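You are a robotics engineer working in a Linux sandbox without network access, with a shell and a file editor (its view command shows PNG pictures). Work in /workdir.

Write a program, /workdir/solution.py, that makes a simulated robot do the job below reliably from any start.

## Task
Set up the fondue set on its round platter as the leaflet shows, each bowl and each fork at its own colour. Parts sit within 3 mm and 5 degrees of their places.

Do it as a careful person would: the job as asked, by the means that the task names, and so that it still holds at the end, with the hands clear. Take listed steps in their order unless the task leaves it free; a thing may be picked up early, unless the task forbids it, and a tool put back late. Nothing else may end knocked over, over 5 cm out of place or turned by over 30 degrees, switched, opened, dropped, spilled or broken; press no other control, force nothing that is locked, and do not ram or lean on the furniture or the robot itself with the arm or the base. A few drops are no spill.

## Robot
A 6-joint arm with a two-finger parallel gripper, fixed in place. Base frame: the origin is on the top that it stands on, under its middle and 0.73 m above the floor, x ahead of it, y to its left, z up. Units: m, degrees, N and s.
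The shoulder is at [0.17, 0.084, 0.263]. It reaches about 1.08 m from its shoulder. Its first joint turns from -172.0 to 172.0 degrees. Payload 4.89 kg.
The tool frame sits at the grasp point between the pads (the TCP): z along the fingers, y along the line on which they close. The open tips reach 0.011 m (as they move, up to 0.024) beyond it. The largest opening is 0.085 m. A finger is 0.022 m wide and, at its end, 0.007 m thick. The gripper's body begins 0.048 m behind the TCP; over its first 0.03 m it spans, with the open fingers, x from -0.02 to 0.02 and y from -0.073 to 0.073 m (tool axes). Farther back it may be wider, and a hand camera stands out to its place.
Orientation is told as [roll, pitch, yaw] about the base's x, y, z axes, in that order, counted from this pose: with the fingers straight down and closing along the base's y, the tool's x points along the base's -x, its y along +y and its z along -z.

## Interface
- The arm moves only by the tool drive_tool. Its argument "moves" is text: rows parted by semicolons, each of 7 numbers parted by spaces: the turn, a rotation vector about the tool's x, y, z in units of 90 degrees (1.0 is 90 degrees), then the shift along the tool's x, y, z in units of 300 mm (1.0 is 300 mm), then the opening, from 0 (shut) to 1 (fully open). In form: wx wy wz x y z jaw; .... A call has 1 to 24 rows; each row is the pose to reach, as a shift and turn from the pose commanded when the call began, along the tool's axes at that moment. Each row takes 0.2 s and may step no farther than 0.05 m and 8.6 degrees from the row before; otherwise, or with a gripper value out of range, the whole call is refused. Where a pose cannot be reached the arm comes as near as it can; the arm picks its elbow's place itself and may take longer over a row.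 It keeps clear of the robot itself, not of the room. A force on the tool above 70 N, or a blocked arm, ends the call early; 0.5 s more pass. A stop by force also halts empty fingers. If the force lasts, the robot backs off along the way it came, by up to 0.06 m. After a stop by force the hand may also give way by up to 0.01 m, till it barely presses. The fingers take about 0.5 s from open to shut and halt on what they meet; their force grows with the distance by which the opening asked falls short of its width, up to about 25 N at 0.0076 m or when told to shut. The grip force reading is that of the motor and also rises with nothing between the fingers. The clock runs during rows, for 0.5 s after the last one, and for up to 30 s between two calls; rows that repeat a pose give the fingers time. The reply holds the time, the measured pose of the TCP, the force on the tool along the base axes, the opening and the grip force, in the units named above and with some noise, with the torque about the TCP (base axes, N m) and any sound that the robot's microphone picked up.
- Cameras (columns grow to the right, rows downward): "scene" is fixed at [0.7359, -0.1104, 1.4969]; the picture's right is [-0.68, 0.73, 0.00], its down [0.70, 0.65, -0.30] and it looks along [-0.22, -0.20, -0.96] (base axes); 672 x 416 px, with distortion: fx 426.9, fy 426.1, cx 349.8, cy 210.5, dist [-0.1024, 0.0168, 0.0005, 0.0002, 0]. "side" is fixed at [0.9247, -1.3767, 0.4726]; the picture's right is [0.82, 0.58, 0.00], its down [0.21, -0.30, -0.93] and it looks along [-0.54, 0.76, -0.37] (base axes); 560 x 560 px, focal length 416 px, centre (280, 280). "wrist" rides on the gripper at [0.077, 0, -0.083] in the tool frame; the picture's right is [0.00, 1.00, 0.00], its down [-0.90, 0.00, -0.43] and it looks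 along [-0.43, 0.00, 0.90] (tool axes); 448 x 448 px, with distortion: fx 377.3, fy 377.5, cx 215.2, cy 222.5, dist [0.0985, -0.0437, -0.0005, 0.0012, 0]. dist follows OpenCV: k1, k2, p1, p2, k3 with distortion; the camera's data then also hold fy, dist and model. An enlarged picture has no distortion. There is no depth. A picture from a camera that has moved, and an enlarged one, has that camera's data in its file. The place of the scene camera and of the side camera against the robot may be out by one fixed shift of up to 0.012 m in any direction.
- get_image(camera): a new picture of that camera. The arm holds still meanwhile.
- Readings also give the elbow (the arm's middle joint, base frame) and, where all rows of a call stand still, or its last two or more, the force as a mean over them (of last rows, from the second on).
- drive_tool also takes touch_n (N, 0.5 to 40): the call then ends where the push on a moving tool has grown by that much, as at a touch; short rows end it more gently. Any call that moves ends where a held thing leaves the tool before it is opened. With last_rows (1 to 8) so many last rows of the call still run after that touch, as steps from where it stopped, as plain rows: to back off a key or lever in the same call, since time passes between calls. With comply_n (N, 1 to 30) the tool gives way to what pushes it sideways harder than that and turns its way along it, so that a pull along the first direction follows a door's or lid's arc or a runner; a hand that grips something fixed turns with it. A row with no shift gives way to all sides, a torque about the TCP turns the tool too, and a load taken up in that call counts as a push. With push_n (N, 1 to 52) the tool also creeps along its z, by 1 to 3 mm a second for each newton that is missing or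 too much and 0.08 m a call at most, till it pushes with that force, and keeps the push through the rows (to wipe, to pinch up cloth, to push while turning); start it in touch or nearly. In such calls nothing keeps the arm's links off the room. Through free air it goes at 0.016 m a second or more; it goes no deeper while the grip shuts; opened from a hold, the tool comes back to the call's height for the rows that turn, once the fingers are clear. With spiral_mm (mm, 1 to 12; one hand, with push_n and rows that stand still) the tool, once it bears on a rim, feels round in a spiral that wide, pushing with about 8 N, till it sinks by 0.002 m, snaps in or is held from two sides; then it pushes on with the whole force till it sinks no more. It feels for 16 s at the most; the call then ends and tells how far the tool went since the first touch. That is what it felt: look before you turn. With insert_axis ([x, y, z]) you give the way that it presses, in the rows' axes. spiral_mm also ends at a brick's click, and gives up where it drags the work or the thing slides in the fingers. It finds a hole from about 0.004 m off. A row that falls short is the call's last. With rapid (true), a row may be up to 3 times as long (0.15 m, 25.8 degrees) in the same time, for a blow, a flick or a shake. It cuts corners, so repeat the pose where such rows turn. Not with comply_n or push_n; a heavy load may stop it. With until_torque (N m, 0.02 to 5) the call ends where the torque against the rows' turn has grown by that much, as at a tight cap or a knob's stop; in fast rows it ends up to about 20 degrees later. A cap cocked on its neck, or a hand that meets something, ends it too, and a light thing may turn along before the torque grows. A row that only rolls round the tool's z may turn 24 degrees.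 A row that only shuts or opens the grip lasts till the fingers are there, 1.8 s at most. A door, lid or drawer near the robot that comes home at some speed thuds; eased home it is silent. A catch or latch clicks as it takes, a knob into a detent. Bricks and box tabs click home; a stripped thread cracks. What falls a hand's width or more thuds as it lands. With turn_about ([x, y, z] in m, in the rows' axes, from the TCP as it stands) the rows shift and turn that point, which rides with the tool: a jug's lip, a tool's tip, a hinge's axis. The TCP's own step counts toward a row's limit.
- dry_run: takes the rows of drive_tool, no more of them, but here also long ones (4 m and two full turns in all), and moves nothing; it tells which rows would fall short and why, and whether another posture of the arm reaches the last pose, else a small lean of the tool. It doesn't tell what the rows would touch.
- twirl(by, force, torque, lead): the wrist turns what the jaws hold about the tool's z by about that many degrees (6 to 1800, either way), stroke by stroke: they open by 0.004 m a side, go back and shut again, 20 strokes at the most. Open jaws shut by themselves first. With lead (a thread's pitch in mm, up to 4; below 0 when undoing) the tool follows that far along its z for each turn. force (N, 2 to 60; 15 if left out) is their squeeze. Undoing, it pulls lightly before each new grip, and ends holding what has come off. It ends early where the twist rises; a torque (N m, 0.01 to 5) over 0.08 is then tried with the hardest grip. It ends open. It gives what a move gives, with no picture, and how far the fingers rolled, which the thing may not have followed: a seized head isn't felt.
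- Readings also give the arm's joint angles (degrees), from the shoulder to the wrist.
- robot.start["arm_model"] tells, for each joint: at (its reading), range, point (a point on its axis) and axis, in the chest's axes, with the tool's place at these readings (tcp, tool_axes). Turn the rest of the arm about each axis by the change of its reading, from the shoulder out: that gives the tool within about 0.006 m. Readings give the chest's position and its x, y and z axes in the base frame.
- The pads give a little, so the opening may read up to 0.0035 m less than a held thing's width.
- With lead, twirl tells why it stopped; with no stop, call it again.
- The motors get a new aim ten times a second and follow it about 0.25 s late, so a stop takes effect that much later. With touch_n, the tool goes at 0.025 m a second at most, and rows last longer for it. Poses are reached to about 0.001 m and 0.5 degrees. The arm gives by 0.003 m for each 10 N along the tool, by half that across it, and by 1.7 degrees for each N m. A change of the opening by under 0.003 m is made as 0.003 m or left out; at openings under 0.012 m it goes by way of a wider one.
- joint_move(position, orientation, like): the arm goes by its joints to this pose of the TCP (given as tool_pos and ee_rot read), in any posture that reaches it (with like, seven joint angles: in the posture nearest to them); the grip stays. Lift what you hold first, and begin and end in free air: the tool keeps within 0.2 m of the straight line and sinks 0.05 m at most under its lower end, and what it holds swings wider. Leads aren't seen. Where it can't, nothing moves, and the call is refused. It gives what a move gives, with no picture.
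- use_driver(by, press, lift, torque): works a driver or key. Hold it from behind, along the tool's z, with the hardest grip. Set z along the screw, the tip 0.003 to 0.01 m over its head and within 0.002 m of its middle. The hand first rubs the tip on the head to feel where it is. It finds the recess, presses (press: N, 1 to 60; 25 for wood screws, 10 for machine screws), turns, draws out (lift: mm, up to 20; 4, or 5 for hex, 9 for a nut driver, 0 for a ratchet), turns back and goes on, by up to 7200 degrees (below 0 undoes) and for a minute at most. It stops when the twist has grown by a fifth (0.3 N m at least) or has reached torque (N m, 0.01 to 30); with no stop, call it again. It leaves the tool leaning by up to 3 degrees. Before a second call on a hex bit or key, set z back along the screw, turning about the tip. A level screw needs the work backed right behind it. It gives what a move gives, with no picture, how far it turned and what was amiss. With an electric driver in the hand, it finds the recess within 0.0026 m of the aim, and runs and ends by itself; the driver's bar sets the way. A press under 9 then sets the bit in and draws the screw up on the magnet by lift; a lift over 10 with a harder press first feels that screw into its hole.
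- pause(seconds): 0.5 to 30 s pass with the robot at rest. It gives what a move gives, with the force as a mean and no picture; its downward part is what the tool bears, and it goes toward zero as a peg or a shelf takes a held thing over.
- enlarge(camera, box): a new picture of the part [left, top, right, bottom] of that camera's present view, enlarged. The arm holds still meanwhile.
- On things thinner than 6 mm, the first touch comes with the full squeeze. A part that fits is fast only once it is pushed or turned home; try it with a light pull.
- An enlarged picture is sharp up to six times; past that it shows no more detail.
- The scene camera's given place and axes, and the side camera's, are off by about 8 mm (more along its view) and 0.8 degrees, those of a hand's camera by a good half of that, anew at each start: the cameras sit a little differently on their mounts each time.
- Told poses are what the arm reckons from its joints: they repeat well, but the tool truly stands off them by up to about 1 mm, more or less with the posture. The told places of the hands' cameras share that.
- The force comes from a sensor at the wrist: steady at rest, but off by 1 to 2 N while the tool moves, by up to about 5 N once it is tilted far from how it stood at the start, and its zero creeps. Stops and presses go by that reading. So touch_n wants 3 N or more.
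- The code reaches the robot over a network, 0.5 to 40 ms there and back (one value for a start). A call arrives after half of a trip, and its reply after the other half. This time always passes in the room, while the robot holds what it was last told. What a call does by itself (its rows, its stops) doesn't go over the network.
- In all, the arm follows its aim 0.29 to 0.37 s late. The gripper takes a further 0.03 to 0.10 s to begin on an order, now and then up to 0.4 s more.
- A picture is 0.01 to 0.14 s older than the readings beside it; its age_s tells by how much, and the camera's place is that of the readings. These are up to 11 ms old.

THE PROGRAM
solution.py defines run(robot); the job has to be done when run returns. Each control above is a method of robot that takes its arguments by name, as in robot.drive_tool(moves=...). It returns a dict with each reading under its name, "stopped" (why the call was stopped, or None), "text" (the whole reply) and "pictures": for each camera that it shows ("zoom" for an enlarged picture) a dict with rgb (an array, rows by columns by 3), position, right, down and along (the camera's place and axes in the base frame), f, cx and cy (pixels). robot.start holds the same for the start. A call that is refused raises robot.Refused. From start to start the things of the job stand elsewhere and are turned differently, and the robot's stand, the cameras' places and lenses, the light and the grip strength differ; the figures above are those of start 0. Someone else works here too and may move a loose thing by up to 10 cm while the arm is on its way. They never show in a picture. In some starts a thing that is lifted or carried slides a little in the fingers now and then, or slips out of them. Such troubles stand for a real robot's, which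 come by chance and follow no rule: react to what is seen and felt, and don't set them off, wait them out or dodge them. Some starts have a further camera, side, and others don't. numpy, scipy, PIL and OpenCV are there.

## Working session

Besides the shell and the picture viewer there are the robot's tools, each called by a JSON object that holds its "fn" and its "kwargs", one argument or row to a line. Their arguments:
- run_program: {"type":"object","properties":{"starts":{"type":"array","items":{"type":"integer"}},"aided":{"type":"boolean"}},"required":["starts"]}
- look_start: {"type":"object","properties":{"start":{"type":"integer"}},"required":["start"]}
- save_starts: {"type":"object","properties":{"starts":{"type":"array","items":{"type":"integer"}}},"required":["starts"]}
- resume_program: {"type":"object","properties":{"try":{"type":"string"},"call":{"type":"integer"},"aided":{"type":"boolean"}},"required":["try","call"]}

Start 0 reads:
time_s: 0.0
tool_pos: [0.5221, -0.3816, 0.3297]
ee_rot: [0.0, 0.0, 0.1]
force: [0.0, 0.0, 0.0]
torque: [0.0, 0.0, 0.0]
finger_gap: 0.0851
gripper_force: 0.0
joint angles: [-52.4, 14.7, 0.0, 90.5, 105.2, 90.0, -52.4]
elbow: [0.129, -0.081, 0.674]
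chest position: [-0.0024, 0.0003, 0.2631]
chest axes: [[1.0, 0.0007, 0.0], [-0.0007, 1.0, 0.0], [0.0, 0.0, 1.0]]
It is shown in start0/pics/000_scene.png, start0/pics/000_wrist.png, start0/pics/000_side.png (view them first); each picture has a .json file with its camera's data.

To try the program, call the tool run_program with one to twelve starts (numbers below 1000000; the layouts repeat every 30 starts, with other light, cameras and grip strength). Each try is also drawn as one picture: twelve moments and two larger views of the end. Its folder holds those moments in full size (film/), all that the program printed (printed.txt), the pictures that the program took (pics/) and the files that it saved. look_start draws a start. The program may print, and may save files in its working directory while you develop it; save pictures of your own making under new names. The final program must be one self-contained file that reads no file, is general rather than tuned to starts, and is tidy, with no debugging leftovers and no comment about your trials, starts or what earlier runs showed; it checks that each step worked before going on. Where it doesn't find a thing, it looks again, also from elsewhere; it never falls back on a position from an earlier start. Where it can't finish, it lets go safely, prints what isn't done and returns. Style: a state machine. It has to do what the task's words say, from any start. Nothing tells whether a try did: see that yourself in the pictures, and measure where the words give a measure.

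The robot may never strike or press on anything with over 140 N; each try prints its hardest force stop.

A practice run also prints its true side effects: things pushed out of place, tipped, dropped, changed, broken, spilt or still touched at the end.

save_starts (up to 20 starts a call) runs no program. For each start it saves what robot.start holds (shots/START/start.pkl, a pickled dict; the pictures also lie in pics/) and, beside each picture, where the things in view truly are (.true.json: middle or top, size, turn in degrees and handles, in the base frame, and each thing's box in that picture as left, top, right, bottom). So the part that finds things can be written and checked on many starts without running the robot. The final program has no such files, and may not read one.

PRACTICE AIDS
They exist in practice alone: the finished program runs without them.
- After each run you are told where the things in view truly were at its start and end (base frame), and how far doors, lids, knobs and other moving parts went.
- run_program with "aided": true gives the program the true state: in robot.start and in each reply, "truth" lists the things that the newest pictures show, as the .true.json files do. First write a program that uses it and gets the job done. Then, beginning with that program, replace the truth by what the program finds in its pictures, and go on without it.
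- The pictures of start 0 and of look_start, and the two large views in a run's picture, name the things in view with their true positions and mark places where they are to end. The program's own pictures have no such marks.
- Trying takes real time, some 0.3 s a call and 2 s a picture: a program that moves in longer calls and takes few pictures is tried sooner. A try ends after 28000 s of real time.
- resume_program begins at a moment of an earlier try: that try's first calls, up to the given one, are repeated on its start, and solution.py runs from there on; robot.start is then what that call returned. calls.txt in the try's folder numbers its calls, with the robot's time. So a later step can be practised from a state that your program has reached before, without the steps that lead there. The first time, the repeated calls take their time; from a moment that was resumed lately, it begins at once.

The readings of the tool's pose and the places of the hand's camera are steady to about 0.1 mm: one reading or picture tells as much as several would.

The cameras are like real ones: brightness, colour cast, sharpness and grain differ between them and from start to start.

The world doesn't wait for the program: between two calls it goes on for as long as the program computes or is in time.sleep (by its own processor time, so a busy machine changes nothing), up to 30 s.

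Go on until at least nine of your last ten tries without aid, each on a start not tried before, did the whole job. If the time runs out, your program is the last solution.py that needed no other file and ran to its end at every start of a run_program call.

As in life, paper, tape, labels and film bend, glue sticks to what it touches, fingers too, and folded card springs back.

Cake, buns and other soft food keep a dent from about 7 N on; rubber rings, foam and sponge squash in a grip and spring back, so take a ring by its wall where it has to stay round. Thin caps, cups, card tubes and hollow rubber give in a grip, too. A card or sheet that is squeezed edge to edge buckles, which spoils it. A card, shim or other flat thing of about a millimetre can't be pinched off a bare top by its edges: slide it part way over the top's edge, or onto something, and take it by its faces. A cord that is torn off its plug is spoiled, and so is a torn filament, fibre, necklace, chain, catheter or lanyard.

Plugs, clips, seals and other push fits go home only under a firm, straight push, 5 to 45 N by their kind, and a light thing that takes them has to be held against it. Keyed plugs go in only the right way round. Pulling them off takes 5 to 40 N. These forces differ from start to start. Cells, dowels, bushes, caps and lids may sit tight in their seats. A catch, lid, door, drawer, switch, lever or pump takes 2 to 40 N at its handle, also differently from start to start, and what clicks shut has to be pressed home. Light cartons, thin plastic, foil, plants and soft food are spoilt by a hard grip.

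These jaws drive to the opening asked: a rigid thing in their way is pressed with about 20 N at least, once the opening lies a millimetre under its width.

```bash
cd /workdir; ls -laR . | head -50; cat start0/pics/*.json; nproc; free -g
```

```text
.:
total 16
drwxr-xr-x  4 agent agent 4096 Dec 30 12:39 .
drwxr-xr-x 22 root  root  4096 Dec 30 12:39 ..
drwxr-xr-x  2 agent agent 4096 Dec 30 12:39 pics
drwxr-xr-x  3 agent agent 4096 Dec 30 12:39 start0

./pics:
total 8
drwxr-xr-x 2 agent agent 4096 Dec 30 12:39 .
drwxr-xr-x 4 agent agent 4096 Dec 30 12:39 ..

./start0:
total 12
drwxr-xr-x 3 agent agent 4096 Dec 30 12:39 .
drwxr-xr-x 4 agent agent 4096 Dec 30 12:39 ..
drwxr-xr-x 2 agent agent 4096 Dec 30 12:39 pics

./start0/pics:
total 1116
drwxr-xr-x 2 agent agent   4096 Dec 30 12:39 .
drwxr-xr-x 3 agent agent   4096 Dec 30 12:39 ..
-rw-r--r-- 1 agent agent    276 Jan  1  1970 000_scene.json
-rw-r--r-- 1 agent agent 429457 Jan  1  1970 000_scene.png
-rw-r--r-- 1 agent agent    198 Jan  1  1970 000_side.json
-rw-r--r-- 1 agent agent 459397 Jan  1  1970 000_side.png
-rw-r--r-- 1 agent agent    272 Jan  1  1970 000_wrist.json
-rw-r--r-- 1 agent agent 228294 Jan  1  1970 000_wrist.png
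{"position": [0.7359, -0.1104, 1.4969], "right": [-0.6793, 0.7339, 0.0], "down": [0.7012, 0.649, -0.2952], "along": [-0.2166, -0.2005, -0.9554], "f": 426.9, "cx": 349.8, "cy": 210.5, "fy": 426.1, "dist": [-0.1024, 0.0168, 0.0005, 0.0002, 0], "model": "radial", "age_s": 0.071}{"position": [0.9247, -1.3767, 0.4726], "right": [0.8161, 0.5779, 0.0], "down": [0.2133, -0.3012, -0.9294], "along": [-0.5371, 0.7585, -0.3691], "f": 416.2, "cx": 280.0, "cy": 280.0, "age_s": 0.076}{"position": [0.4452, -0.3823, 0.4126], "right": [-0.0014, 1.0, 0.0008], "down": [0.9024, 0.001, 0.431], "along": [0.431, 0.0013, -0.9024], "f": 377.3, "cx": 215.2, "cy": 222.5, "fy": 377.5, "dist": [0.0985, -0.0437, -0.0005, 0.0012, 0], "model": "radial", "age_s": 0.031}2
               total        used        free      shared  buff/cache   available
Mem:               3           0           3           0           0           3
Swap:              0           0           0
```

View /workdir/start0/pics/000_scene.png

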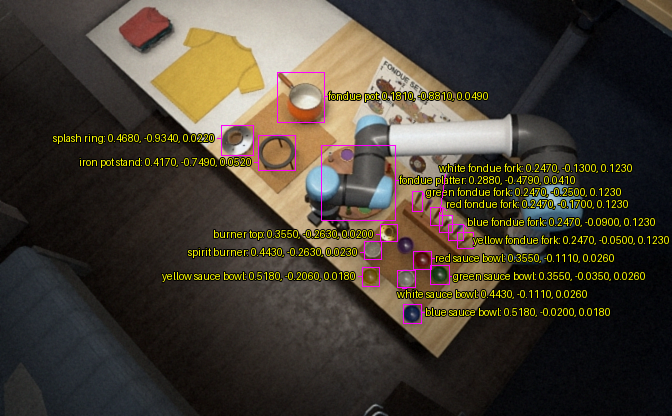

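View /workdir/start0/pics/000_wrist.png

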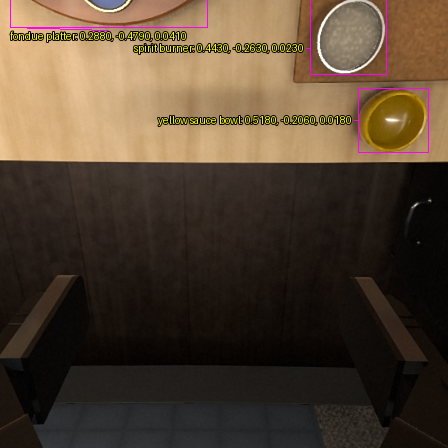

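View /workdir/start0/pics/000_side.png

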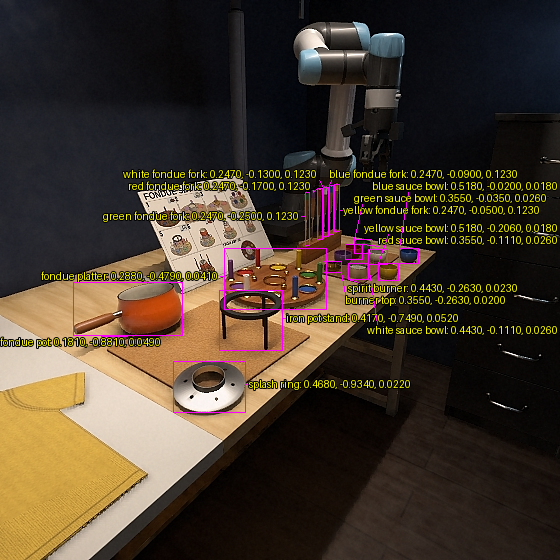

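{"fn": "save_starts", "kwargs": {
  "starts": [0,1,2,3,4,5,6,7,8,9,10,11,12,13,14,15,16,17,18,19]
}}

```text
shots/0: start.pkl, pics/000_scene.true.json, pics/000_wrist.true.json, pics/000_side.true.json
shots/1: start.pkl, pics/000_scene.true.json, pics/000_wrist.true.json, pics/000_side.true.json
shots/2: start.pkl, pics/000_scene.true.json, pics/000_wrist.true.json, pics/000_side.true.json
shots/3: start.pkl, pics/000_scene.true.json, pics/000_wrist.true.json, pics/000_side.true.json
shots/4: start.pkl, pics/000_scene.true.json, pics/000_wrist.true.json, pics/000_side.true.json
shots/5: start.pkl, pics/000_scene.true.json, pics/000_wrist.true.json, pics/000_side.true.json
shots/6: start.pkl, pics/000_scene.true.json, pics/000_wrist.true.json, pics/000_side.true.json
shots/7: start.pkl, pics/000_scene.true.json, pics/000_wrist.true.json, pics/000_side.true.json
shots/8: start.pkl, pics/000_scene.true.json, pics/000_wrist.true.json, pics/000_side.true.json
shots/9: start.pkl, pics/000_scene.true.json, pics/000_wrist.true.json, pics/000_side.true.json
shots/10: start.pkl, pics/000_scene.true.json, pics/000_wrist.true.json, pics/000_side.true.json
shots/11: start.pkl, pics/000_scene.true.json, pics/000_wrist.true.json, pics/000_side.true.json
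shots/12: start.pkl, pics/000_scene.true.json, pics/000_wrist.true.json, pics/000_side.true.json
shots/13: start.pkl, pics/000_scene.true.json, pics/000_wrist.true.json, pics/000_side.true.json
shots/14: start.pkl, pics/000_scene.true.json, pics/000_wrist.true.json, pics/000_side.true.json
shots/15: start.pkl, pics/000_scene.true.json, pics/000_wrist.true.json, pics/000_side.true.json
shots/16: start.pkl, pics/000_scene.true.json, pics/000_wrist.true.json, pics/000_side.true.json
shots/17: start.pkl, pics/000_scene.true.json, pics/000_wrist.true.json, pics/000_side.true.json
shots/18: start.pkl, pics/000_scene.true.json, pics/000_wrist.true.json, pics/000_side.true.json
shots/19: start.pkl, pics/000_scene.true.json, pics/000_wrist.true.json, pics/000_side.true.json
```

{"fn": "look_start", "kwargs": {
  "start": 1
}}

```text
time_s: 0.0
tool_pos: [0.479, 0.1853, 0.353]
ee_rot: [0.1, 0.0, -0.1]
force: [0.0, 0.0, 0.0]
torque: [0.0, 0.0, 0.0]
finger_gap: 0.0853
gripper_force: 0.0
joint angles: [6.8, -5.9, 0.0, 109.3, 103.4, 89.9, 7.0]
elbow: [0.016, 0.0021, 0.686]
chest position: [-0.0002, -0.0001, 0.2631]
chest axes: [[1.0, 0.0, 0.0], [0.0, 1.0, 0.0], [0.0, 0.0, 1.0]]
pictures: runs/002_start1/pics/000_scene.png, runs/002_start1/pics/000_wrist.png, runs/002_start1/pics/000_side.png
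```

```bash
cd /workdir; ls -R shots/0 runs; cat shots/0/pics/000_scene.true.json; echo; python3 -c "
import pickle
d=pickle.load(open('shots/0/start.pkl','rb'))
for k,v in d.items():
    if k=='pictures':
        for c,p in v.items(): print(c,{a:(b if a!='rgb' else b.shape) for a,b in p.items()})
    else: print(k,repr(v))
"; python3 -V; python3 -c "import cv2,scipy,numpy;print(cv2.__version__,scipy.__version__,numpy.__version__)"; pip list 2>/dev/null
```

```text
runs:
002_start1

runs/002_start1:
pics

runs/002_start1/pics:
000_scene.json
000_scene.png
000_side.json
000_side.png
000_wrist.json
000_wrist.png

shots/0:
pics
start.pkl

shots/0/pics:
000_scene.json
000_scene.png
000_scene.true.json
000_side.json
000_side.png
000_side.true.json
000_wrist.json
000_wrist.png
000_wrist.true.json
{"time_s": 0.0, "things": [{"name": "fondue platter", "centre": [0.288, -0.479, 0.041], "size": [0.29, 0.29, 0.082], "yaw": 90.0, "tilt": 0, "foot_top_z": [0.0, 0.082], "box": [321, 145, 395, 220]}, {"name": "spirit burner", "centre": [0.443, -0.263, 0.023], "size": [0.058, 0.058, 0.03], "yaw": 90.0, "tilt": 0, "foot_top_z": [0.008, 0.038], "box": [364, 241, 381, 259]}, {"name": "burner top", "centre": [0.355, -0.263, 0.02], "size": [0.06, 0.06, 0.023], "yaw": 90.0, "tilt": 0, "foot_top_z": [0.008, 0.031], "box": [380, 224, 397, 241]}, {"name": "iron pot stand", "centre": [0.417, -0.749, 0.052], "size": [0.132, 0.132, 0.088], "yaw": 99.0, "tilt": 0, "foot_top_z": [0.008, 0.096], "box": [258, 135, 295, 170]}, {"name": "fondue pot", "centre": [0.181, -0.881, 0.049], "size": [0.24, 0.14, 0.085], "yaw": -97.0, "tilt": 8, "foot_top_z": [-0.005, 0.102], "box": [277, 72, 324, 122]}, {"name": "splash ring", "centre": [0.468, -0.934, 0.022], "size": [0.128, 0.128, 0.028], "yaw": -90.0, "tilt":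 7, "foot_top_z": [-0.003, 0.047], "box": [221, 125, 253, 155]}, {"name": "red sauce bowl", "centre": [0.355, -0.111, 0.026], "size": [0.058, 0.058, 0.036], "yaw": 90.0, "tilt": 0, "foot_top_z": [0.008, 0.044], "box": [413, 251, 431, 269]}, {"name": "red fondue fork", "centre": [0.247, -0.17, 0.123], "size": [0.012, 0.012, 0.23], "yaw": 90.0, "tilt": 0, "foot_top_z": [0.008, 0.238], "box": [430, 207, 442, 225]}, {"name": "yellow sauce bowl", "centre": [0.518, -0.206, 0.018], "size": [0.058, 0.058, 0.036], "yaw": -88.0, "tilt": 0, "foot_top_z": [0.0, 0.036], "box": [362, 267, 379, 286]}, {"name": "yellow fondue fork", "centre": [0.247, -0.05, 0.123], "size": [0.012, 0.012, 0.23], "yaw": 90.0, "tilt": 0, "foot_top_z": [0.008, 0.238], "box": [457, 232, 473, 248]}, {"name": "green sauce bowl", "centre": [0.355, -0.035, 0.026], "size": [0.058, 0.058, 0.036], "yaw": 90.0, "tilt": 0, "foot_top_z": [0.008, 0.044], "box": [430, 265, 449, 284]}, {"name": "green fondue fork", "centre": [0.247, -0.25, 0.123], "size": [0.012, 0.012, 0.23], "yaw": 90.0, "tilt": 0, "foot_top_z": [0.008, 0.238], "box": [412, 191, 422, 211]}, {"name": "blue sauce bowl", "centre": [0.518, -0.02, 0.018], "size": [0.058, 0.058, 0.036], "yaw": -174.0, "tilt": 0, "foot_top_z": [0.0, 0.036], "box": [403, 304, 421, 323]}, {"name": "blue fondue fork", "centre": [0.247, -0.09, 0.123], "size": [0.012, 0.012, 0.23], "yaw": 90.0, "tilt": 0, "foot_top_z": [0.008, 0.238], "box": [448, 224, 463, 240]}, {"name": "white sauce bowl", "centre": [0.443, -0.111, 0.026], "size": [0.058, 0.058, 0.036], "yaw": 90.0, "tilt": 0, "foot_top_z": [0.008, 0.044], "box": [397, 270, 415, 287]}, {"name": "white fondue fork", "centre": [0.247, -0.13, 0.123], "size": [0.012, 0.012, 0.23], "yaw": 90.0, "tilt": 0, "foot_top_z": [0.008, 0.238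], "box": [439, 215, 452, 232]}]}
stopped None
text 'time_s: 0.0\ntool_pos: [0.5221, -0.3816, 0.3297]\nee_rot: [0.0, 0.0, 0.1]\nforce: [0.0, 0.0, 0.0]\ntorque: [0.0, 0.0, 0.0]\nfinger_gap: 0.0851\ngripper_force: 0.0\njoint angles: [-52.4, 14.7, 0.0, 90.5, 105.2, 90.0, -52.4]\nelbow: [0.129, -0.081, 0.674]\nchest position: [-0.0024, 0.0003, 0.2631]\nchest axes: [[1.0, 0.0007, 0.0], [-0.0007, 1.0, 0.0], [0.0, 0.0, 1.0]]'
time_s 0.0
tool_pos [0.5221, -0.3816, 0.3297]
ee_rot [0.0, 0.0, 0.1]
force [0.0, 0.0, 0.0]
torque [0.0, 0.0, 0.0]
finger_gap 0.0851
gripper_force 0.0
joint angles [-52.4, 14.7, 0.0, 90.5, 105.2, 90.0, -52.4]
elbow [0.129, -0.081, 0.674]
chest position [-0.0024, 0.0003, 0.2631]
chest axes [[1.0, 0.0007, 0.0], [-0.0007, 1.0, 0.0], [0.0, 0.0, 1.0]]
scene {'position': array([ 0.7359, -0.1104,  1.4969]), 'right': array([-0.6793,  0.7339,  0.    ]), 'down': array([ 0.7012,  0.649 , -0.2952]), 'along': array([-0.2166, -0.2005, -0.9554]), 'f': 426.9, 'cx': 349.8, 'cy': 210.5, 'fy': 426.1, 'dist': array([-0.1024,  0.0168,  0.0005,  0.0002,  0.    ]), 'model': 'radial', 'age_s': 0.071, 'rgb': (416, 672, 3)}
wrist {'position': array([ 0.4452, -0.3823,  0.4126]), 'right': array([-1.4e-03,  1.0e+00,  8.0e-04]), 'down': array([0.9024, 0.001 , 0.431 ]), 'along': array([ 0.431 ,  0.0013, -0.9024]), 'f': 377.3, 'cx': 215.2, 'cy': 222.5, 'fy': 377.5, 'dist': array([ 0.0985, -0.0437, -0.0005,  0.0012,  0.    ]), 'model': 'radial', 'age_s': 0.031, 'rgb': (448, 448, 3)}
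side {'position': array([ 0.9247, -1.3767,  0.4726]), 'right': array([0.8161, 0.5779, 0.    ]), 'down': array([ 0.2133, -0.3012, -0.9294]), 'along': array([-0.5371,  0.7585, -0.3691]), 'f': 416.2, 'cx': 280.0, 'cy': 280.0, 'age_s': 0.076, 'rgb': (560, 560, 3)}
arm_model {'at': [-52.36, 14.72, 0.0, 90.45, 105.15, 89.95, -52.39], 'range': [[-170.0, 170.0], [-95.0, 112.0], [0.0, 0.0], [2.0, 164.0], [-66.0, 273.0], [-170.0, 170.0], [-175.0, 175.0]], 'point': [[0.06, 0.0, 0.0], [0.1693, 0.0843, 0.0], [0.1693, 0.0843, 0.0], [0.1315, -0.0812, 0.4111], [0.3625, -0.3808, 0.3085], [0.4631, -0.3033, 0.3085], [0.5242, -0.3824, 0.2084]], 'axis': [[0.0, 0.0, 1.0], [0.7919, 0.6106, 0.0], [0.0, 0.0, 0.0], [0.7919, 0.6106, 0.0], [-0.7919, -0.6106, 0.0], [-0.6106, 0.7919, 0.0004], [0.0005, 0.0008, -1.0]], 'slides': [False, False, False, False, False, False, False], 'tcp': [0.5243, -0.3823, 0.0664], 'tool_axes': [[-1.0, -0.0004, -0.0005], [-0.0004, 1.0, 0.0008], [0.0005, 0.0008, -1.0]]}
Python 3.13.15
4.12.0 1.16.1 2.3.5
```

{"fn": "save_starts", "kwargs": {
  "starts": [20,21,22,23,24,25,26,27,28,29]
}}

```text
shots/20: start.pkl, pics/000_scene.true.json, pics/000_wrist.true.json, pics/000_side.true.json
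shots/21: start.pkl, pics/000_scene.true.json, pics/000_wrist.true.json, pics/000_side.true.json
shots/22: start.pkl, pics/000_scene.true.json, pics/000_wrist.true.json, pics/000_side.true.json
shots/23: start.pkl, pics/000_scene.true.json, pics/000_wrist.true.json, pics/000_side.true.json
shots/24: start.pkl, pics/000_scene.true.json, pics/000_wrist.true.json, pics/000_side.true.json
shots/25: start.pkl, pics/000_scene.true.json, pics/000_wrist.true.json, pics/000_side.true.json
shots/26: start.pkl, pics/000_scene.true.json, pics/000_wrist.true.json, pics/000_side.true.json
shots/27: start.pkl, pics/000_scene.true.json, pics/000_wrist.true.json, pics/000_side.true.json
shots/28: start.pkl, pics/000_scene.true.json, pics/000_wrist.true.json, pics/000_side.true.json
shots/29: start.pkl, pics/000_scene.true.json, pics/000_wrist.true.json, pics/000_side.true.json
```

View /workdir/runs/002_start1/pics/000_scene.png

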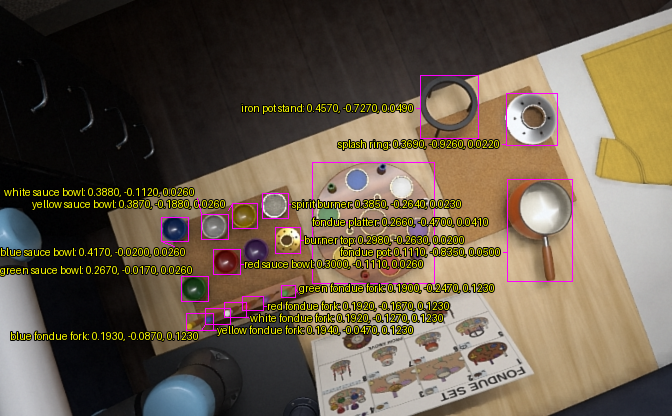

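View /workdir/runs/002_start1/pics/000_side.png

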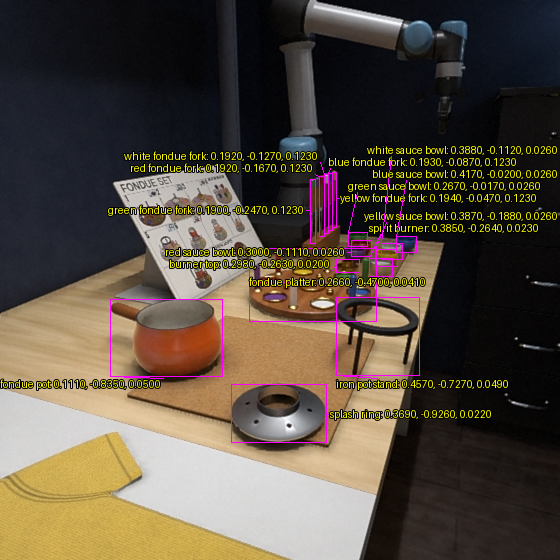

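```bash
cd /workdir; mkdir -p tmp; python3 -c "
import pickle,json,numpy as np,cv2,glob
for s in range(30):
    d=pickle.load(open(f'shots/{s}/start.pkl','rb'))
    p=d['pictures']
    print(s,list(p),p['scene']['position'],p['scene']['f'],p['scene']['rgb'].shape,d['tool_pos'],d['ee_rot'],d['joint angles'],d['chest position'], p['wrist']['f'],p['wrist']['rgb'].shape)
for s in range(30):
    t={}
    for f in glob.glob(f'shots/{s}/pics/*.true.json'):
        for x in json.load(open(f))['things']: t[x['name']]=x
    print(s,len(t),' | '.join(f\"{n.replace(' sauce bowl','B').replace(' fondue fork','F').replace('fondue ','')} {x['centre'][0]:.2f},{x['centre'][1]:.2f},{x['centre'][2]:.3f},y{x['yaw']:.0f},t{x['tilt']}\" for n,x in sorted(t.items()) if 'fork' not in n and 'bowl' not in n))
for k in range(3):
    ims=[pickle.load(open(f'shots/{s}/start.pkl','rb'))['pictures']['scene']['rgb'] for s in range(k*10,k*10+10)]
    ims=[cv2.resize(i,(672,416)) for i in ims]+[np.zeros((416,672,3),np.uint8)]*2
    m=np.vstack([np.hstack(ims[r*3:r*3+3]) for r in range(4)])
    cv2.imwrite(f'tmp/scenes{k}.png',m[...,::-1])
"
```

```text
0 ['scene', 'wrist', 'side'] [ 0.7359 -0.1104  1.4969] 426.9 (416, 672, 3) [0.5221, -0.3816, 0.3297] [0.0, 0.0, 0.1] [-52.4, 14.7, 0.0, 90.5, 105.2, 90.0, -52.4] [-0.0024, 0.0003, 0.2631] 377.3 (448, 448, 3)
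1 ['scene', 'wrist', 'side'] [ 0.2249 -0.4072  1.2519] 508.7 (416, 672, 3) [0.479, 0.1853, 0.353] [0.1, 0.0, -0.1] [6.8, -5.9, 0.0, 109.3, 103.4, 89.9, 7.0] [-0.0002, -0.0001, 0.2631] 377.3 (448, 448, 3)
2 ['scene', 'wrist', 'side'] [ 0.7332 -0.3475  1.2611] 443.4 (416, 672, 3) [0.4788, 0.1833, 0.3532] [0.1, 0.0, 0.0] [6.5, -6.0, 0.0, 109.4, 103.3, 89.9, 6.6] [-0.0001, 0.0, 0.2631] 377.3 (448, 448, 3)
3 ['scene', 'wrist', 'side'] [0.6215 0.0195 1.2163] 349.5 (416, 672, 3) [0.6127, 0.2462, 0.3453] [0.0, 0.0, 0.0] [11.1, 15.0, 0.0, 87.8, 102.8, 90.0, 11.2] [-0.0024, 0.0003, 0.263] 377.3 (448, 448, 3)
4 ['scene', 'wrist', 'side'] [ 0.7351 -0.3267  1.4803] 526.2 (416, 672, 3) [0.551, -0.3387, 0.2758] [0.0, 0.0, 0.0] [-47.5, 16.7, 0.0, 96.1, 112.9, 90.0, -47.4] [-0.0025, 0.0003, 0.2631] 377.3 (448, 448, 3)
5 ['scene', 'wrist', 'side'] [ 0.6888 -0.2673  1.2514] 454.4 (416, 672, 3) [0.6131, 0.2438, 0.345] [0.0, 0.0, 0.0] [10.9, 14.9, 0.0, 87.9, 102.8, 90.0, 10.9] [-0.0026, 0.0004, 0.2632] 377.3 (448, 448, 3)
6 ['scene', 'wrist', 'side'] [ 0.2087 -0.7238  1.1837] 324.7 (416, 672, 3) [0.4824, -0.2279, 0.274] [-0.1, -0.1, 0.0] [-44.6, 1.1, 0.0, 115.0, 116.2, 90.0, -44.6] [-0.0001, 0.0001, 0.2629] 377.3 (448, 448, 3)
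7 ['scene', 'wrist', 'side'] [ 0.5616 -0.3053  1.1644] 420.2 (416, 672, 3) [0.3709, -0.4196, 0.2649] [0.0, 0.1, -0.1] [-68.3, 7.5, 0.0, 109.4, 116.9, 90.0, -68.2] [0.0, 0.0001, 0.2628] 377.3 (448, 448, 3)
8 ['scene', 'wrist', 'side'] [ 0.7091 -0.6717  1.1136] 460.7 (416, 672, 3) [0.6055, -0.0809, 0.3055] [0.0, 0.0, 0.0] [-22.5, 9.1, 0.0, 101.1, 110.1, 90.0, -22.5] [0.0001, 0.0, 0.263] 377.3 (448, 448, 3)
9 ['scene', 'wrist', 'side'] [ 0.9113 -0.285   1.4782] 532.1 (416, 672, 3) [0.4805, -0.4324, 0.3356] [0.0, 0.0, -0.1] [-58.5, 15.0, 0.0, 89.1, 104.1, 90.0, -58.4] [-0.0025, 0.0003, 0.2632] 377.3 (448, 448, 3)
10 ['scene', 'wrist', 'side'] [ 0.6411 -0.2332  1.4961] 445.5 (416, 672, 3) [0.5508, -0.3394, 0.2843] [0.0, -0.1, -0.1] [-47.5, 16.3, 0.0, 95.4, 111.7, 90.0, -47.4] [-0.0026, 0.0004, 0.263] 377.3 (448, 448, 3)
11 ['scene', 'wrist', 'side'] [ 0.724  -0.5358  1.1573] 506.4 (416, 672, 3) [0.457, -0.4578, 0.2739] [0.0, 0.0, 0.0] [-61.7, 18.0, 0.0, 94.7, 112.7, 90.0, -61.7] [-0.0023, 0.0001, 0.263] 377.3 (448, 448, 3)
12 ['scene', 'wrist', 'side'] [ 0.5523 -0.4216  1.2316] 449.0 (416, 672, 3) [0.4763, 0.2, 0.3528] [0.0, 0.0, 0.0] [8.8, -5.3, 0.0, 108.7, 103.4, 90.0, 8.8] [-0.0, -0.0001, 0.263] 377.3 (448, 448, 3)
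13 ['scene', 'wrist', 'side'] [ 0.7944 -0.8018  1.4505] 532.1 (416, 672, 3) [0.6327, -0.105, 0.2816] [-0.1, -0.1, 0.1] [-23.7, 14.6, 0.0, 98.1, 112.7, 90.0, -23.7] [-0.0024, 0.0002, 0.2631] 377.3 (448, 448, 3)
14 ['scene', 'wrist', 'side'] [ 0.6538 -0.6918  1.2009] 459.0 (416, 672, 3) [0.5198, -0.1336, 0.3053] [0.1, 0.1, -0.2] [-32.5, -0.7, 0.0, 111.8, 110.9, 90.0, -32.3] [-0.0001, 0.0003, 0.263] 377.3 (448, 448, 3)
15 ['scene', 'wrist', 'side'] [ 0.7534 -0.3059  1.4554] 532.1 (416, 672, 3) [0.5359, -0.3623, 0.3281] [0.0, 0.0, 0.0] [-50.1, 14.6, 0.0, 90.8, 105.4, 90.0, -50.1] [-0.0024, 0.0004, 0.263] 377.3 (448, 448, 3)
16 ['scene', 'wrist', 'side'] [ 0.4921 -0.1801  1.545 ] 404.4 (416, 672, 3) [0.5201, -0.3849, 0.3263] [0.0, 0.0, 0.0] [-52.7, 14.9, 0.0, 90.8, 105.6, 90.0, -52.7] [-0.0024, 0.0003, 0.2632] 377.3 (448, 448, 3)
17 ['scene', 'wrist', 'side'] [ 0.6628 -0.1818  1.5571] 423.0 (416, 672, 3) [0.4847, -0.3112, 0.2678] [0.0, 0.0, -0.1] [-51.0, 7.9, 0.0, 108.5, 116.5, 90.0, -50.9] [-0.0001, 0.0004, 0.2629] 377.3 (448, 448, 3)
18 ['scene', 'wrist', 'side'] [ 0.5834 -0.48    1.1874] 496.8 (416, 672, 3) [0.6245, -0.077, 0.3304] [0.0, 0.0, 0.0] [-21.4, 10.8, 0.0, 95.2, 106.0, 90.0, -21.3] [-0.0024, 0.0003, 0.263] 377.3 (448, 448, 3)
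19 ['scene', 'wrist', 'side'] [ 0.6678 -0.3161  1.1812] 392.9 (416, 672, 3) [0.4338, -0.4797, 0.2927] [0.0, 0.0, 0.0] [-64.6, 17.3, 0.0, 92.7, 110.0, 90.0, -64.6] [-0.0026, 0.0004, 0.2632] 377.3 (448, 448, 3)
20 ['scene', 'wrist', 'side'] [ 0.7408 -0.5584  1.1704] 501.5 (416, 672, 3) [0.4781, 0.1893, 0.3532] [0.0, 0.0, 0.0] [7.4, -5.7, 0.0, 109.1, 103.4, 90.0, 7.4] [0.0002, -0.0001, 0.2628] 377.3 (448, 448, 3)
21 ['scene', 'wrist', 'side'] [ 0.688  -0.6701  1.0735] 426.1 (416, 672, 3) [0.5471, -0.1219, 0.2979] [-0.1, -0.1, 0.2] [-29.4, 3.1, 0.0, 109.0, 112.2, 90.1, -29.6] [-0.0026, 0.0001, 0.2634] 377.3 (448, 448, 3)
22 ['scene', 'wrist', 'side'] [ 0.2248 -0.3407  1.2984] 490.0 (416, 672, 3) [0.6149, 0.2316, 0.345] [0.0, 0.0, 0.0] [9.7, 14.5, 0.0, 88.4, 102.9, 90.0, 9.7] [-0.0024, 0.0001, 0.263] 377.3 (448, 448, 3)
23 ['scene', 'wrist', 'side'] [ 0.5808 -0.3217  1.2751] 402.9 (416, 672, 3) [0.609, 0.2599, 0.3458] [0.2, -0.1, 0.0] [12.4, 15.2, 0.0, 87.4, 102.7, 89.9, 12.5] [-0.0025, 0.0003, 0.263] 377.3 (448, 448, 3)
24 ['scene', 'wrist', 'side'] [ 0.5075 -0.062   1.44  ] 431.7 (416, 672, 3) [0.4028, -0.3374, 0.2698] [0.0, 0.1, 0.0] [-60.7, 1.6, 0.0, 115.1, 116.7, 90.1, -60.7] [-0.0002, -0.0, 0.263] 377.3 (448, 448, 3)
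25 ['scene', 'wrist', 'side'] [ 0.6313 -0.3704  1.2539] 428.6 (416, 672, 3) [0.6146, 0.2361, 0.3451] [0.0, 0.0, 0.0] [10.1, 14.6, 0.0, 88.2, 102.9, 90.0, 10.1] [-0.0024, 0.0002, 0.2632] 377.3 (448, 448, 3)
26 ['scene', 'wrist', 'side'] [ 0.6074 -0.2387  1.1657] 326.9 (416, 672, 3) [0.3611, -0.5147, 0.2238] [-0.1, 0.0, -0.1] [-72.7, 19.6, 0.0, 100.7, 120.3, 90.0, -72.6] [0.0, 0.0001, 0.2629] 377.3 (448, 448, 3)
27 ['scene', 'wrist', 'side'] [ 0.4539 -0.6031  1.1731] 375.6 (416, 672, 3) [0.5472, -0.1306, 0.3301] [0.0, 0.0, 0.0] [-30.4, 1.9, 0.0, 105.3, 107.2, 90.0, -30.3] [-0.0025, 0.0004, 0.2631] 377.3 (448, 448, 3)
28 ['scene', 'wrist', 'side'] [ 0.7634 -0.4977  1.2151] 532.1 (416, 672, 3) [0.6118, 0.2492, 0.3453] [0.0, 0.0, 0.0] [11.4, 15.0, 0.0, 87.7, 102.7, 90.0, 11.4] [-0.0025, 0.0002, 0.2629] 377.3 (448, 448, 3)
29 ['scene', 'wrist', 'side'] [ 0.6379 -0.2736  1.1425] 334.2 (416, 672, 3) [0.5059, -0.3426, 0.2647] [-0.1, 0.0, -0.1] [-51.3, 12.7, 0.0, 103.2, 116.0, 90.0, -51.3] [-0.0002, 0.0003, 0.263] 377.3 (448, 448, 3)
0 16 burner top 0.35,-0.26,0.020,y90,t0 | platter 0.29,-0.48,0.041,y90,t0 | pot 0.18,-0.88,0.049,y-97,t8 | iron pot stand 0.42,-0.75,0.052,y99,t0 | spirit burner 0.44,-0.26,0.023,y90,t0 | splash ring 0.47,-0.93,0.022,y-90,t7
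1 16 burner top 0.30,-0.26,0.020,y89,t0 | platter 0.27,-0.47,0.041,y90,t0 | pot 0.11,-0.83,0.050,y166,t0 | iron pot stand 0.46,-0.73,0.049,y-102,t5 | spirit burner 0.39,-0.26,0.023,y89,t0 | splash ring 0.37,-0.93,0.022,y71,t0
2 16 burner top 0.31,-0.26,0.020,y90,t0 | platter 0.25,-0.48,0.041,y86,t0 | pot 0.14,-0.86,0.050,y118,t0 | iron pot stand 0.36,-0.74,0.052,y92,t0 | spirit burner 0.39,-0.20,0.023,y170,t0 | splash ring 0.38,-0.92,0.022,y160,t0
3 16 burner top 0.34,-0.26,0.020,y89,t0 | platter 0.32,-0.47,0.041,y91,t0 | pot 0.19,-0.89,0.051,y-174,t0 | iron pot stand 0.46,-0.77,0.050,y-6,t5 | spirit burner 0.43,-0.26,0.023,y89,t0 | splash ring 0.41,-0.92,0.022,y86,t0
4 16 burner top 0.35,-0.26,0.020,y90,t0 | platter 0.30,-0.47,0.041,y88,t0 | pot 0.19,-0.80,0.051,y179,t0 | iron pot stand 0.49,-0.72,0.047,y178,t5 | spirit burner 0.44,-0.26,0.023,y90,t0 | splash ring 0.46,-0.92,0.022,y105,t0
5 16 burner top 0.35,-0.26,0.020,y90,t0 | platter 0.30,-0.48,0.041,y86,t0 | pot 0.17,-0.82,0.051,y173,t0 | iron pot stand 0.50,-0.76,0.047,y40,t5 | spirit burner 0.53,-0.20,0.015,y21,t0 | splash ring 0.43,-0.93,0.022,y5,t0
6 16 burner top 0.31,-0.26,0.020,y90,t0 | platter 0.25,-0.47,0.041,y90,t0 | pot 0.16,-0.85,0.050,y113,t0 | iron pot stand 0.38,-0.73,0.052,y90,t0 | spirit burner 0.40,-0.26,0.023,y90,t0 | splash ring 0.44,-0.89,0.022,y178,t0
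7 16 burner top 0.31,-0.26,0.020,y90,t0 | platter 0.27,-0.47,0.041,y87,t0 | pot 0.21,-0.81,0.050,y91,t0 | iron pot stand 0.37,-0.75,0.052,y91,t0 | spirit burner 0.47,-0.13,0.015,y-75,t0 | splash ring 0.37,-0.91,0.022,y91,t0
8 16 burner top 0.48,-0.19,0.012,y-5,t0 | platter 0.25,-0.48,0.041,y92,t0 | pot 0.17,-0.87,0.050,y-99,t0 | iron pot stand 0.35,-0.76,0.052,y95,t0 | spirit burner 0.40,-0.26,0.023,y90,t0 | splash ring 0.39,-0.92,0.022,y132,t0
9 16 burner top 0.35,-0.21,0.020,y90,t0 | platter 0.31,-0.43,0.041,y95,t0 | pot 0.21,-0.82,0.051,y-111,t0 | iron pot stand 0.42,-0.70,0.052,y91,t0 | spirit burner 0.44,-0.21,0.023,y90,t0 | splash ring 0.47,-0.87,0.022,y-93,t0
10 16 burner top 0.52,-0.19,0.012,y-109,t0 | platter 0.31,-0.48,0.041,y92,t0 | pot 0.21,-0.85,0.051,y-79,t0 | iron pot stand 0.43,-0.74,0.052,y92,t0 | spirit burner 0.44,-0.26,0.023,y90,t0 | splash ring 0.44,-0.90,0.022,y92,t0
11 16 burner top 0.35,-0.26,0.020,y90,t0 | platter 0.32,-0.47,0.041,y90,t0 | pot 0.23,-0.84,0.051,y-106,t0 | iron pot stand 0.43,-0.76,0.052,y83,t0 | spirit burner 0.43,-0.21,0.023,y-90,t0 | splash ring 0.47,-0.92,0.022,y-16,t0
12 16 burner top 0.31,-0.26,0.020,y90,t0 | platter 0.27,-0.47,0.041,y88,t0 | pot 0.17,-0.78,0.050,y-87,t0 | iron pot stand 0.44,-0.74,0.049,y-102,t5 | spirit burner 0.47,-0.19,0.015,y97,t0 | splash ring 0.43,-0.92,0.022,y-16,t8
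13 16 burner top 0.53,-0.23,0.012,y118,t0 | platter 0.30,-0.48,0.041,y87,t0 | pot 0.22,-0.87,0.051,y-78,t0 | iron pot stand 0.50,-0.72,0.050,y-9,t5 | spirit burner 0.44,-0.26,0.023,y90,t0 | splash ring 0.41,-0.91,0.022,y171,t0
14 16 burner top 0.34,-0.27,0.020,y-171,t0 | platter 0.31,-0.49,0.041,y89,t0 | pot 0.21,-0.88,0.051,y115,t0 | iron pot stand 0.42,-0.73,0.052,y90,t0 | spirit burner 0.47,-0.26,0.023,y38,t0 | splash ring 0.46,-0.92,0.022,y-86,t0
15 16 burner top 0.35,-0.26,0.020,y92,t0 | platter 0.29,-0.48,0.041,y91,t0 | pot 0.21,-0.81,0.051,y180,t0 | iron pot stand 0.42,-0.73,0.052,y88,t0 | spirit burner 0.44,-0.26,0.023,y92,t0 | splash ring 0.43,-0.92,0.022,y-98,t0
16 16 burner top 0.54,-0.16,0.012,y-14,t0 | platter 0.30,-0.48,0.041,y95,t0 | pot 0.17,-0.89,0.051,y-156,t0 | iron pot stand 0.44,-0.75,0.052,y85,t0 | spirit burner 0.42,-0.26,0.023,y84,t0 | splash ring 0.42,-0.91,0.022,y85,t0
17 16 burner top 0.36,-0.21,0.020,y90,t0 | platter 0.31,-0.43,0.041,y93,t0 | pot 0.14,-0.74,0.042,y-174,t10 | iron pot stand 0.43,-0.68,0.052,y90,t0 | spirit burner 0.52,-0.17,0.015,y-12,t0 | splash ring 0.46,-0.88,0.022,y131,t0
18 16 burner top 0.35,-0.26,0.020,y90,t0 | platter 0.29,-0.48,0.041,y90,t0 | pot 0.21,-0.87,0.051,y105,t0 | iron pot stand 0.43,-0.73,0.052,y90,t0 | spirit burner 0.53,-0.24,0.015,y105,t0 | splash ring 0.47,-0.92,0.022,y-111,t0
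19 16 burner top 0.35,-0.26,0.020,y90,t0 | platter 0.30,-0.48,0.041,y91,t0 | pot 0.26,-0.81,0.051,y97,t0 | iron pot stand 0.43,-0.74,0.052,y95,t0 | spirit burner 0.54,-0.16,0.015,y-85,t0 | splash ring 0.50,-0.93,0.021,y51,t7
20 16 burner top 0.31,-0.26,0.020,y90,t0 | platter 0.25,-0.48,0.041,y93,t0 | pot 0.19,-0.87,0.050,y177,t0 | iron pot stand 0.43,-0.72,0.049,y-98,t5 | spirit burner 0.49,-0.18,0.015,y-172,t0 | splash ring 0.44,-0.93,0.020,y-72,t6
21 16 burner top 0.35,-0.26,0.020,y90,t0 | platter 0.29,-0.48,0.041,y90,t0 | pot 0.25,-0.81,0.051,y-89,t0 | iron pot stand 0.48,-0.74,0.050,y-112,t5 | spirit burner 0.55,-0.26,0.015,y71,t0 | splash ring 0.40,-0.93,0.022,y89,t0
22 16 burner top 0.35,-0.26,0.020,y90,t0 | platter 0.29,-0.47,0.041,y89,t0 | pot 0.17,-0.86,0.051,y-116,t0 | iron pot stand 0.49,-0.73,0.050,y-6,t5 | spirit burner 0.44,-0.26,0.023,y90,t0 | splash ring 0.46,-0.93,0.022,y62,t0
23 16 burner top 0.35,-0.26,0.020,y90,t0 | platter 0.32,-0.47,0.041,y89,t0 | pot 0.28,-0.82,0.051,y94,t0 | iron pot stand 0.48,-0.74,0.050,y-94,t5 | spirit burner 0.47,-0.24,0.023,y90,t0 | splash ring 0.44,-0.91,0.022,y94,t0
24 16 burner top 0.31,-0.26,0.020,y90,t0 | platter 0.25,-0.47,0.041,y89,t0 | pot 0.12,-0.83,0.050,y180,t0 | iron pot stand 0.38,-0.76,0.052,y89,t0 | spirit burner 0.41,-0.27,0.023,y14,t0 | splash ring 0.38,-0.92,0.022,y89,t0
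25 16 burner top 0.35,-0.26,0.020,y90,t0 | platter 0.30,-0.48,0.041,y89,t0 | pot 0.21,-0.87,0.052,y-3,t6 | iron pot stand 0.43,-0.74,0.052,y92,t0 | spirit burner 0.44,-0.26,0.023,y90,t0 | splash ring 0.44,-0.90,0.022,y92,t0
26 16 burner top 0.54,-0.25,0.012,y-64,t0 | platter 0.29,-0.48,0.041,y88,t0 | pot 0.18,-0.86,0.051,y-167,t0 | iron pot stand 0.43,-0.72,0.052,y90,t0 | spirit burner 0.53,-0.14,0.015,y59,t0 | splash ring 0.46,-0.91,0.022,y71,t0
27 16 burner top 0.35,-0.21,0.020,y90,t0 | platter 0.30,-0.43,0.041,y90,t0 | pot 0.20,-0.77,0.052,y-16,t6 | iron pot stand 0.43,-0.71,0.052,y85,t0 | spirit burner 0.44,-0.21,0.023,y90,t0 | splash ring 0.44,-0.87,0.022,y100,t0
28 16 burner top 0.35,-0.26,0.020,y90,t0 | platter 0.29,-0.48,0.041,y92,t0 | pot 0.27,-0.80,0.051,y92,t0 | iron pot stand 0.42,-0.73,0.052,y92,t0 | spirit burner 0.44,-0.26,0.023,y90,t0 | splash ring 0.49,-0.91,0.022,y-177,t0
29 16 burner top 0.36,-0.26,0.020,y90,t0 | platter 0.29,-0.48,0.041,y90,t0 | pot 0.23,-0.86,0.051,y84,t0 | iron pot stand 0.45,-0.73,0.052,y165,t0 | spirit burner 0.45,-0.26,0.023,y90,t0 | splash ring 0.44,-0.93,0.022,y-21,t0
```

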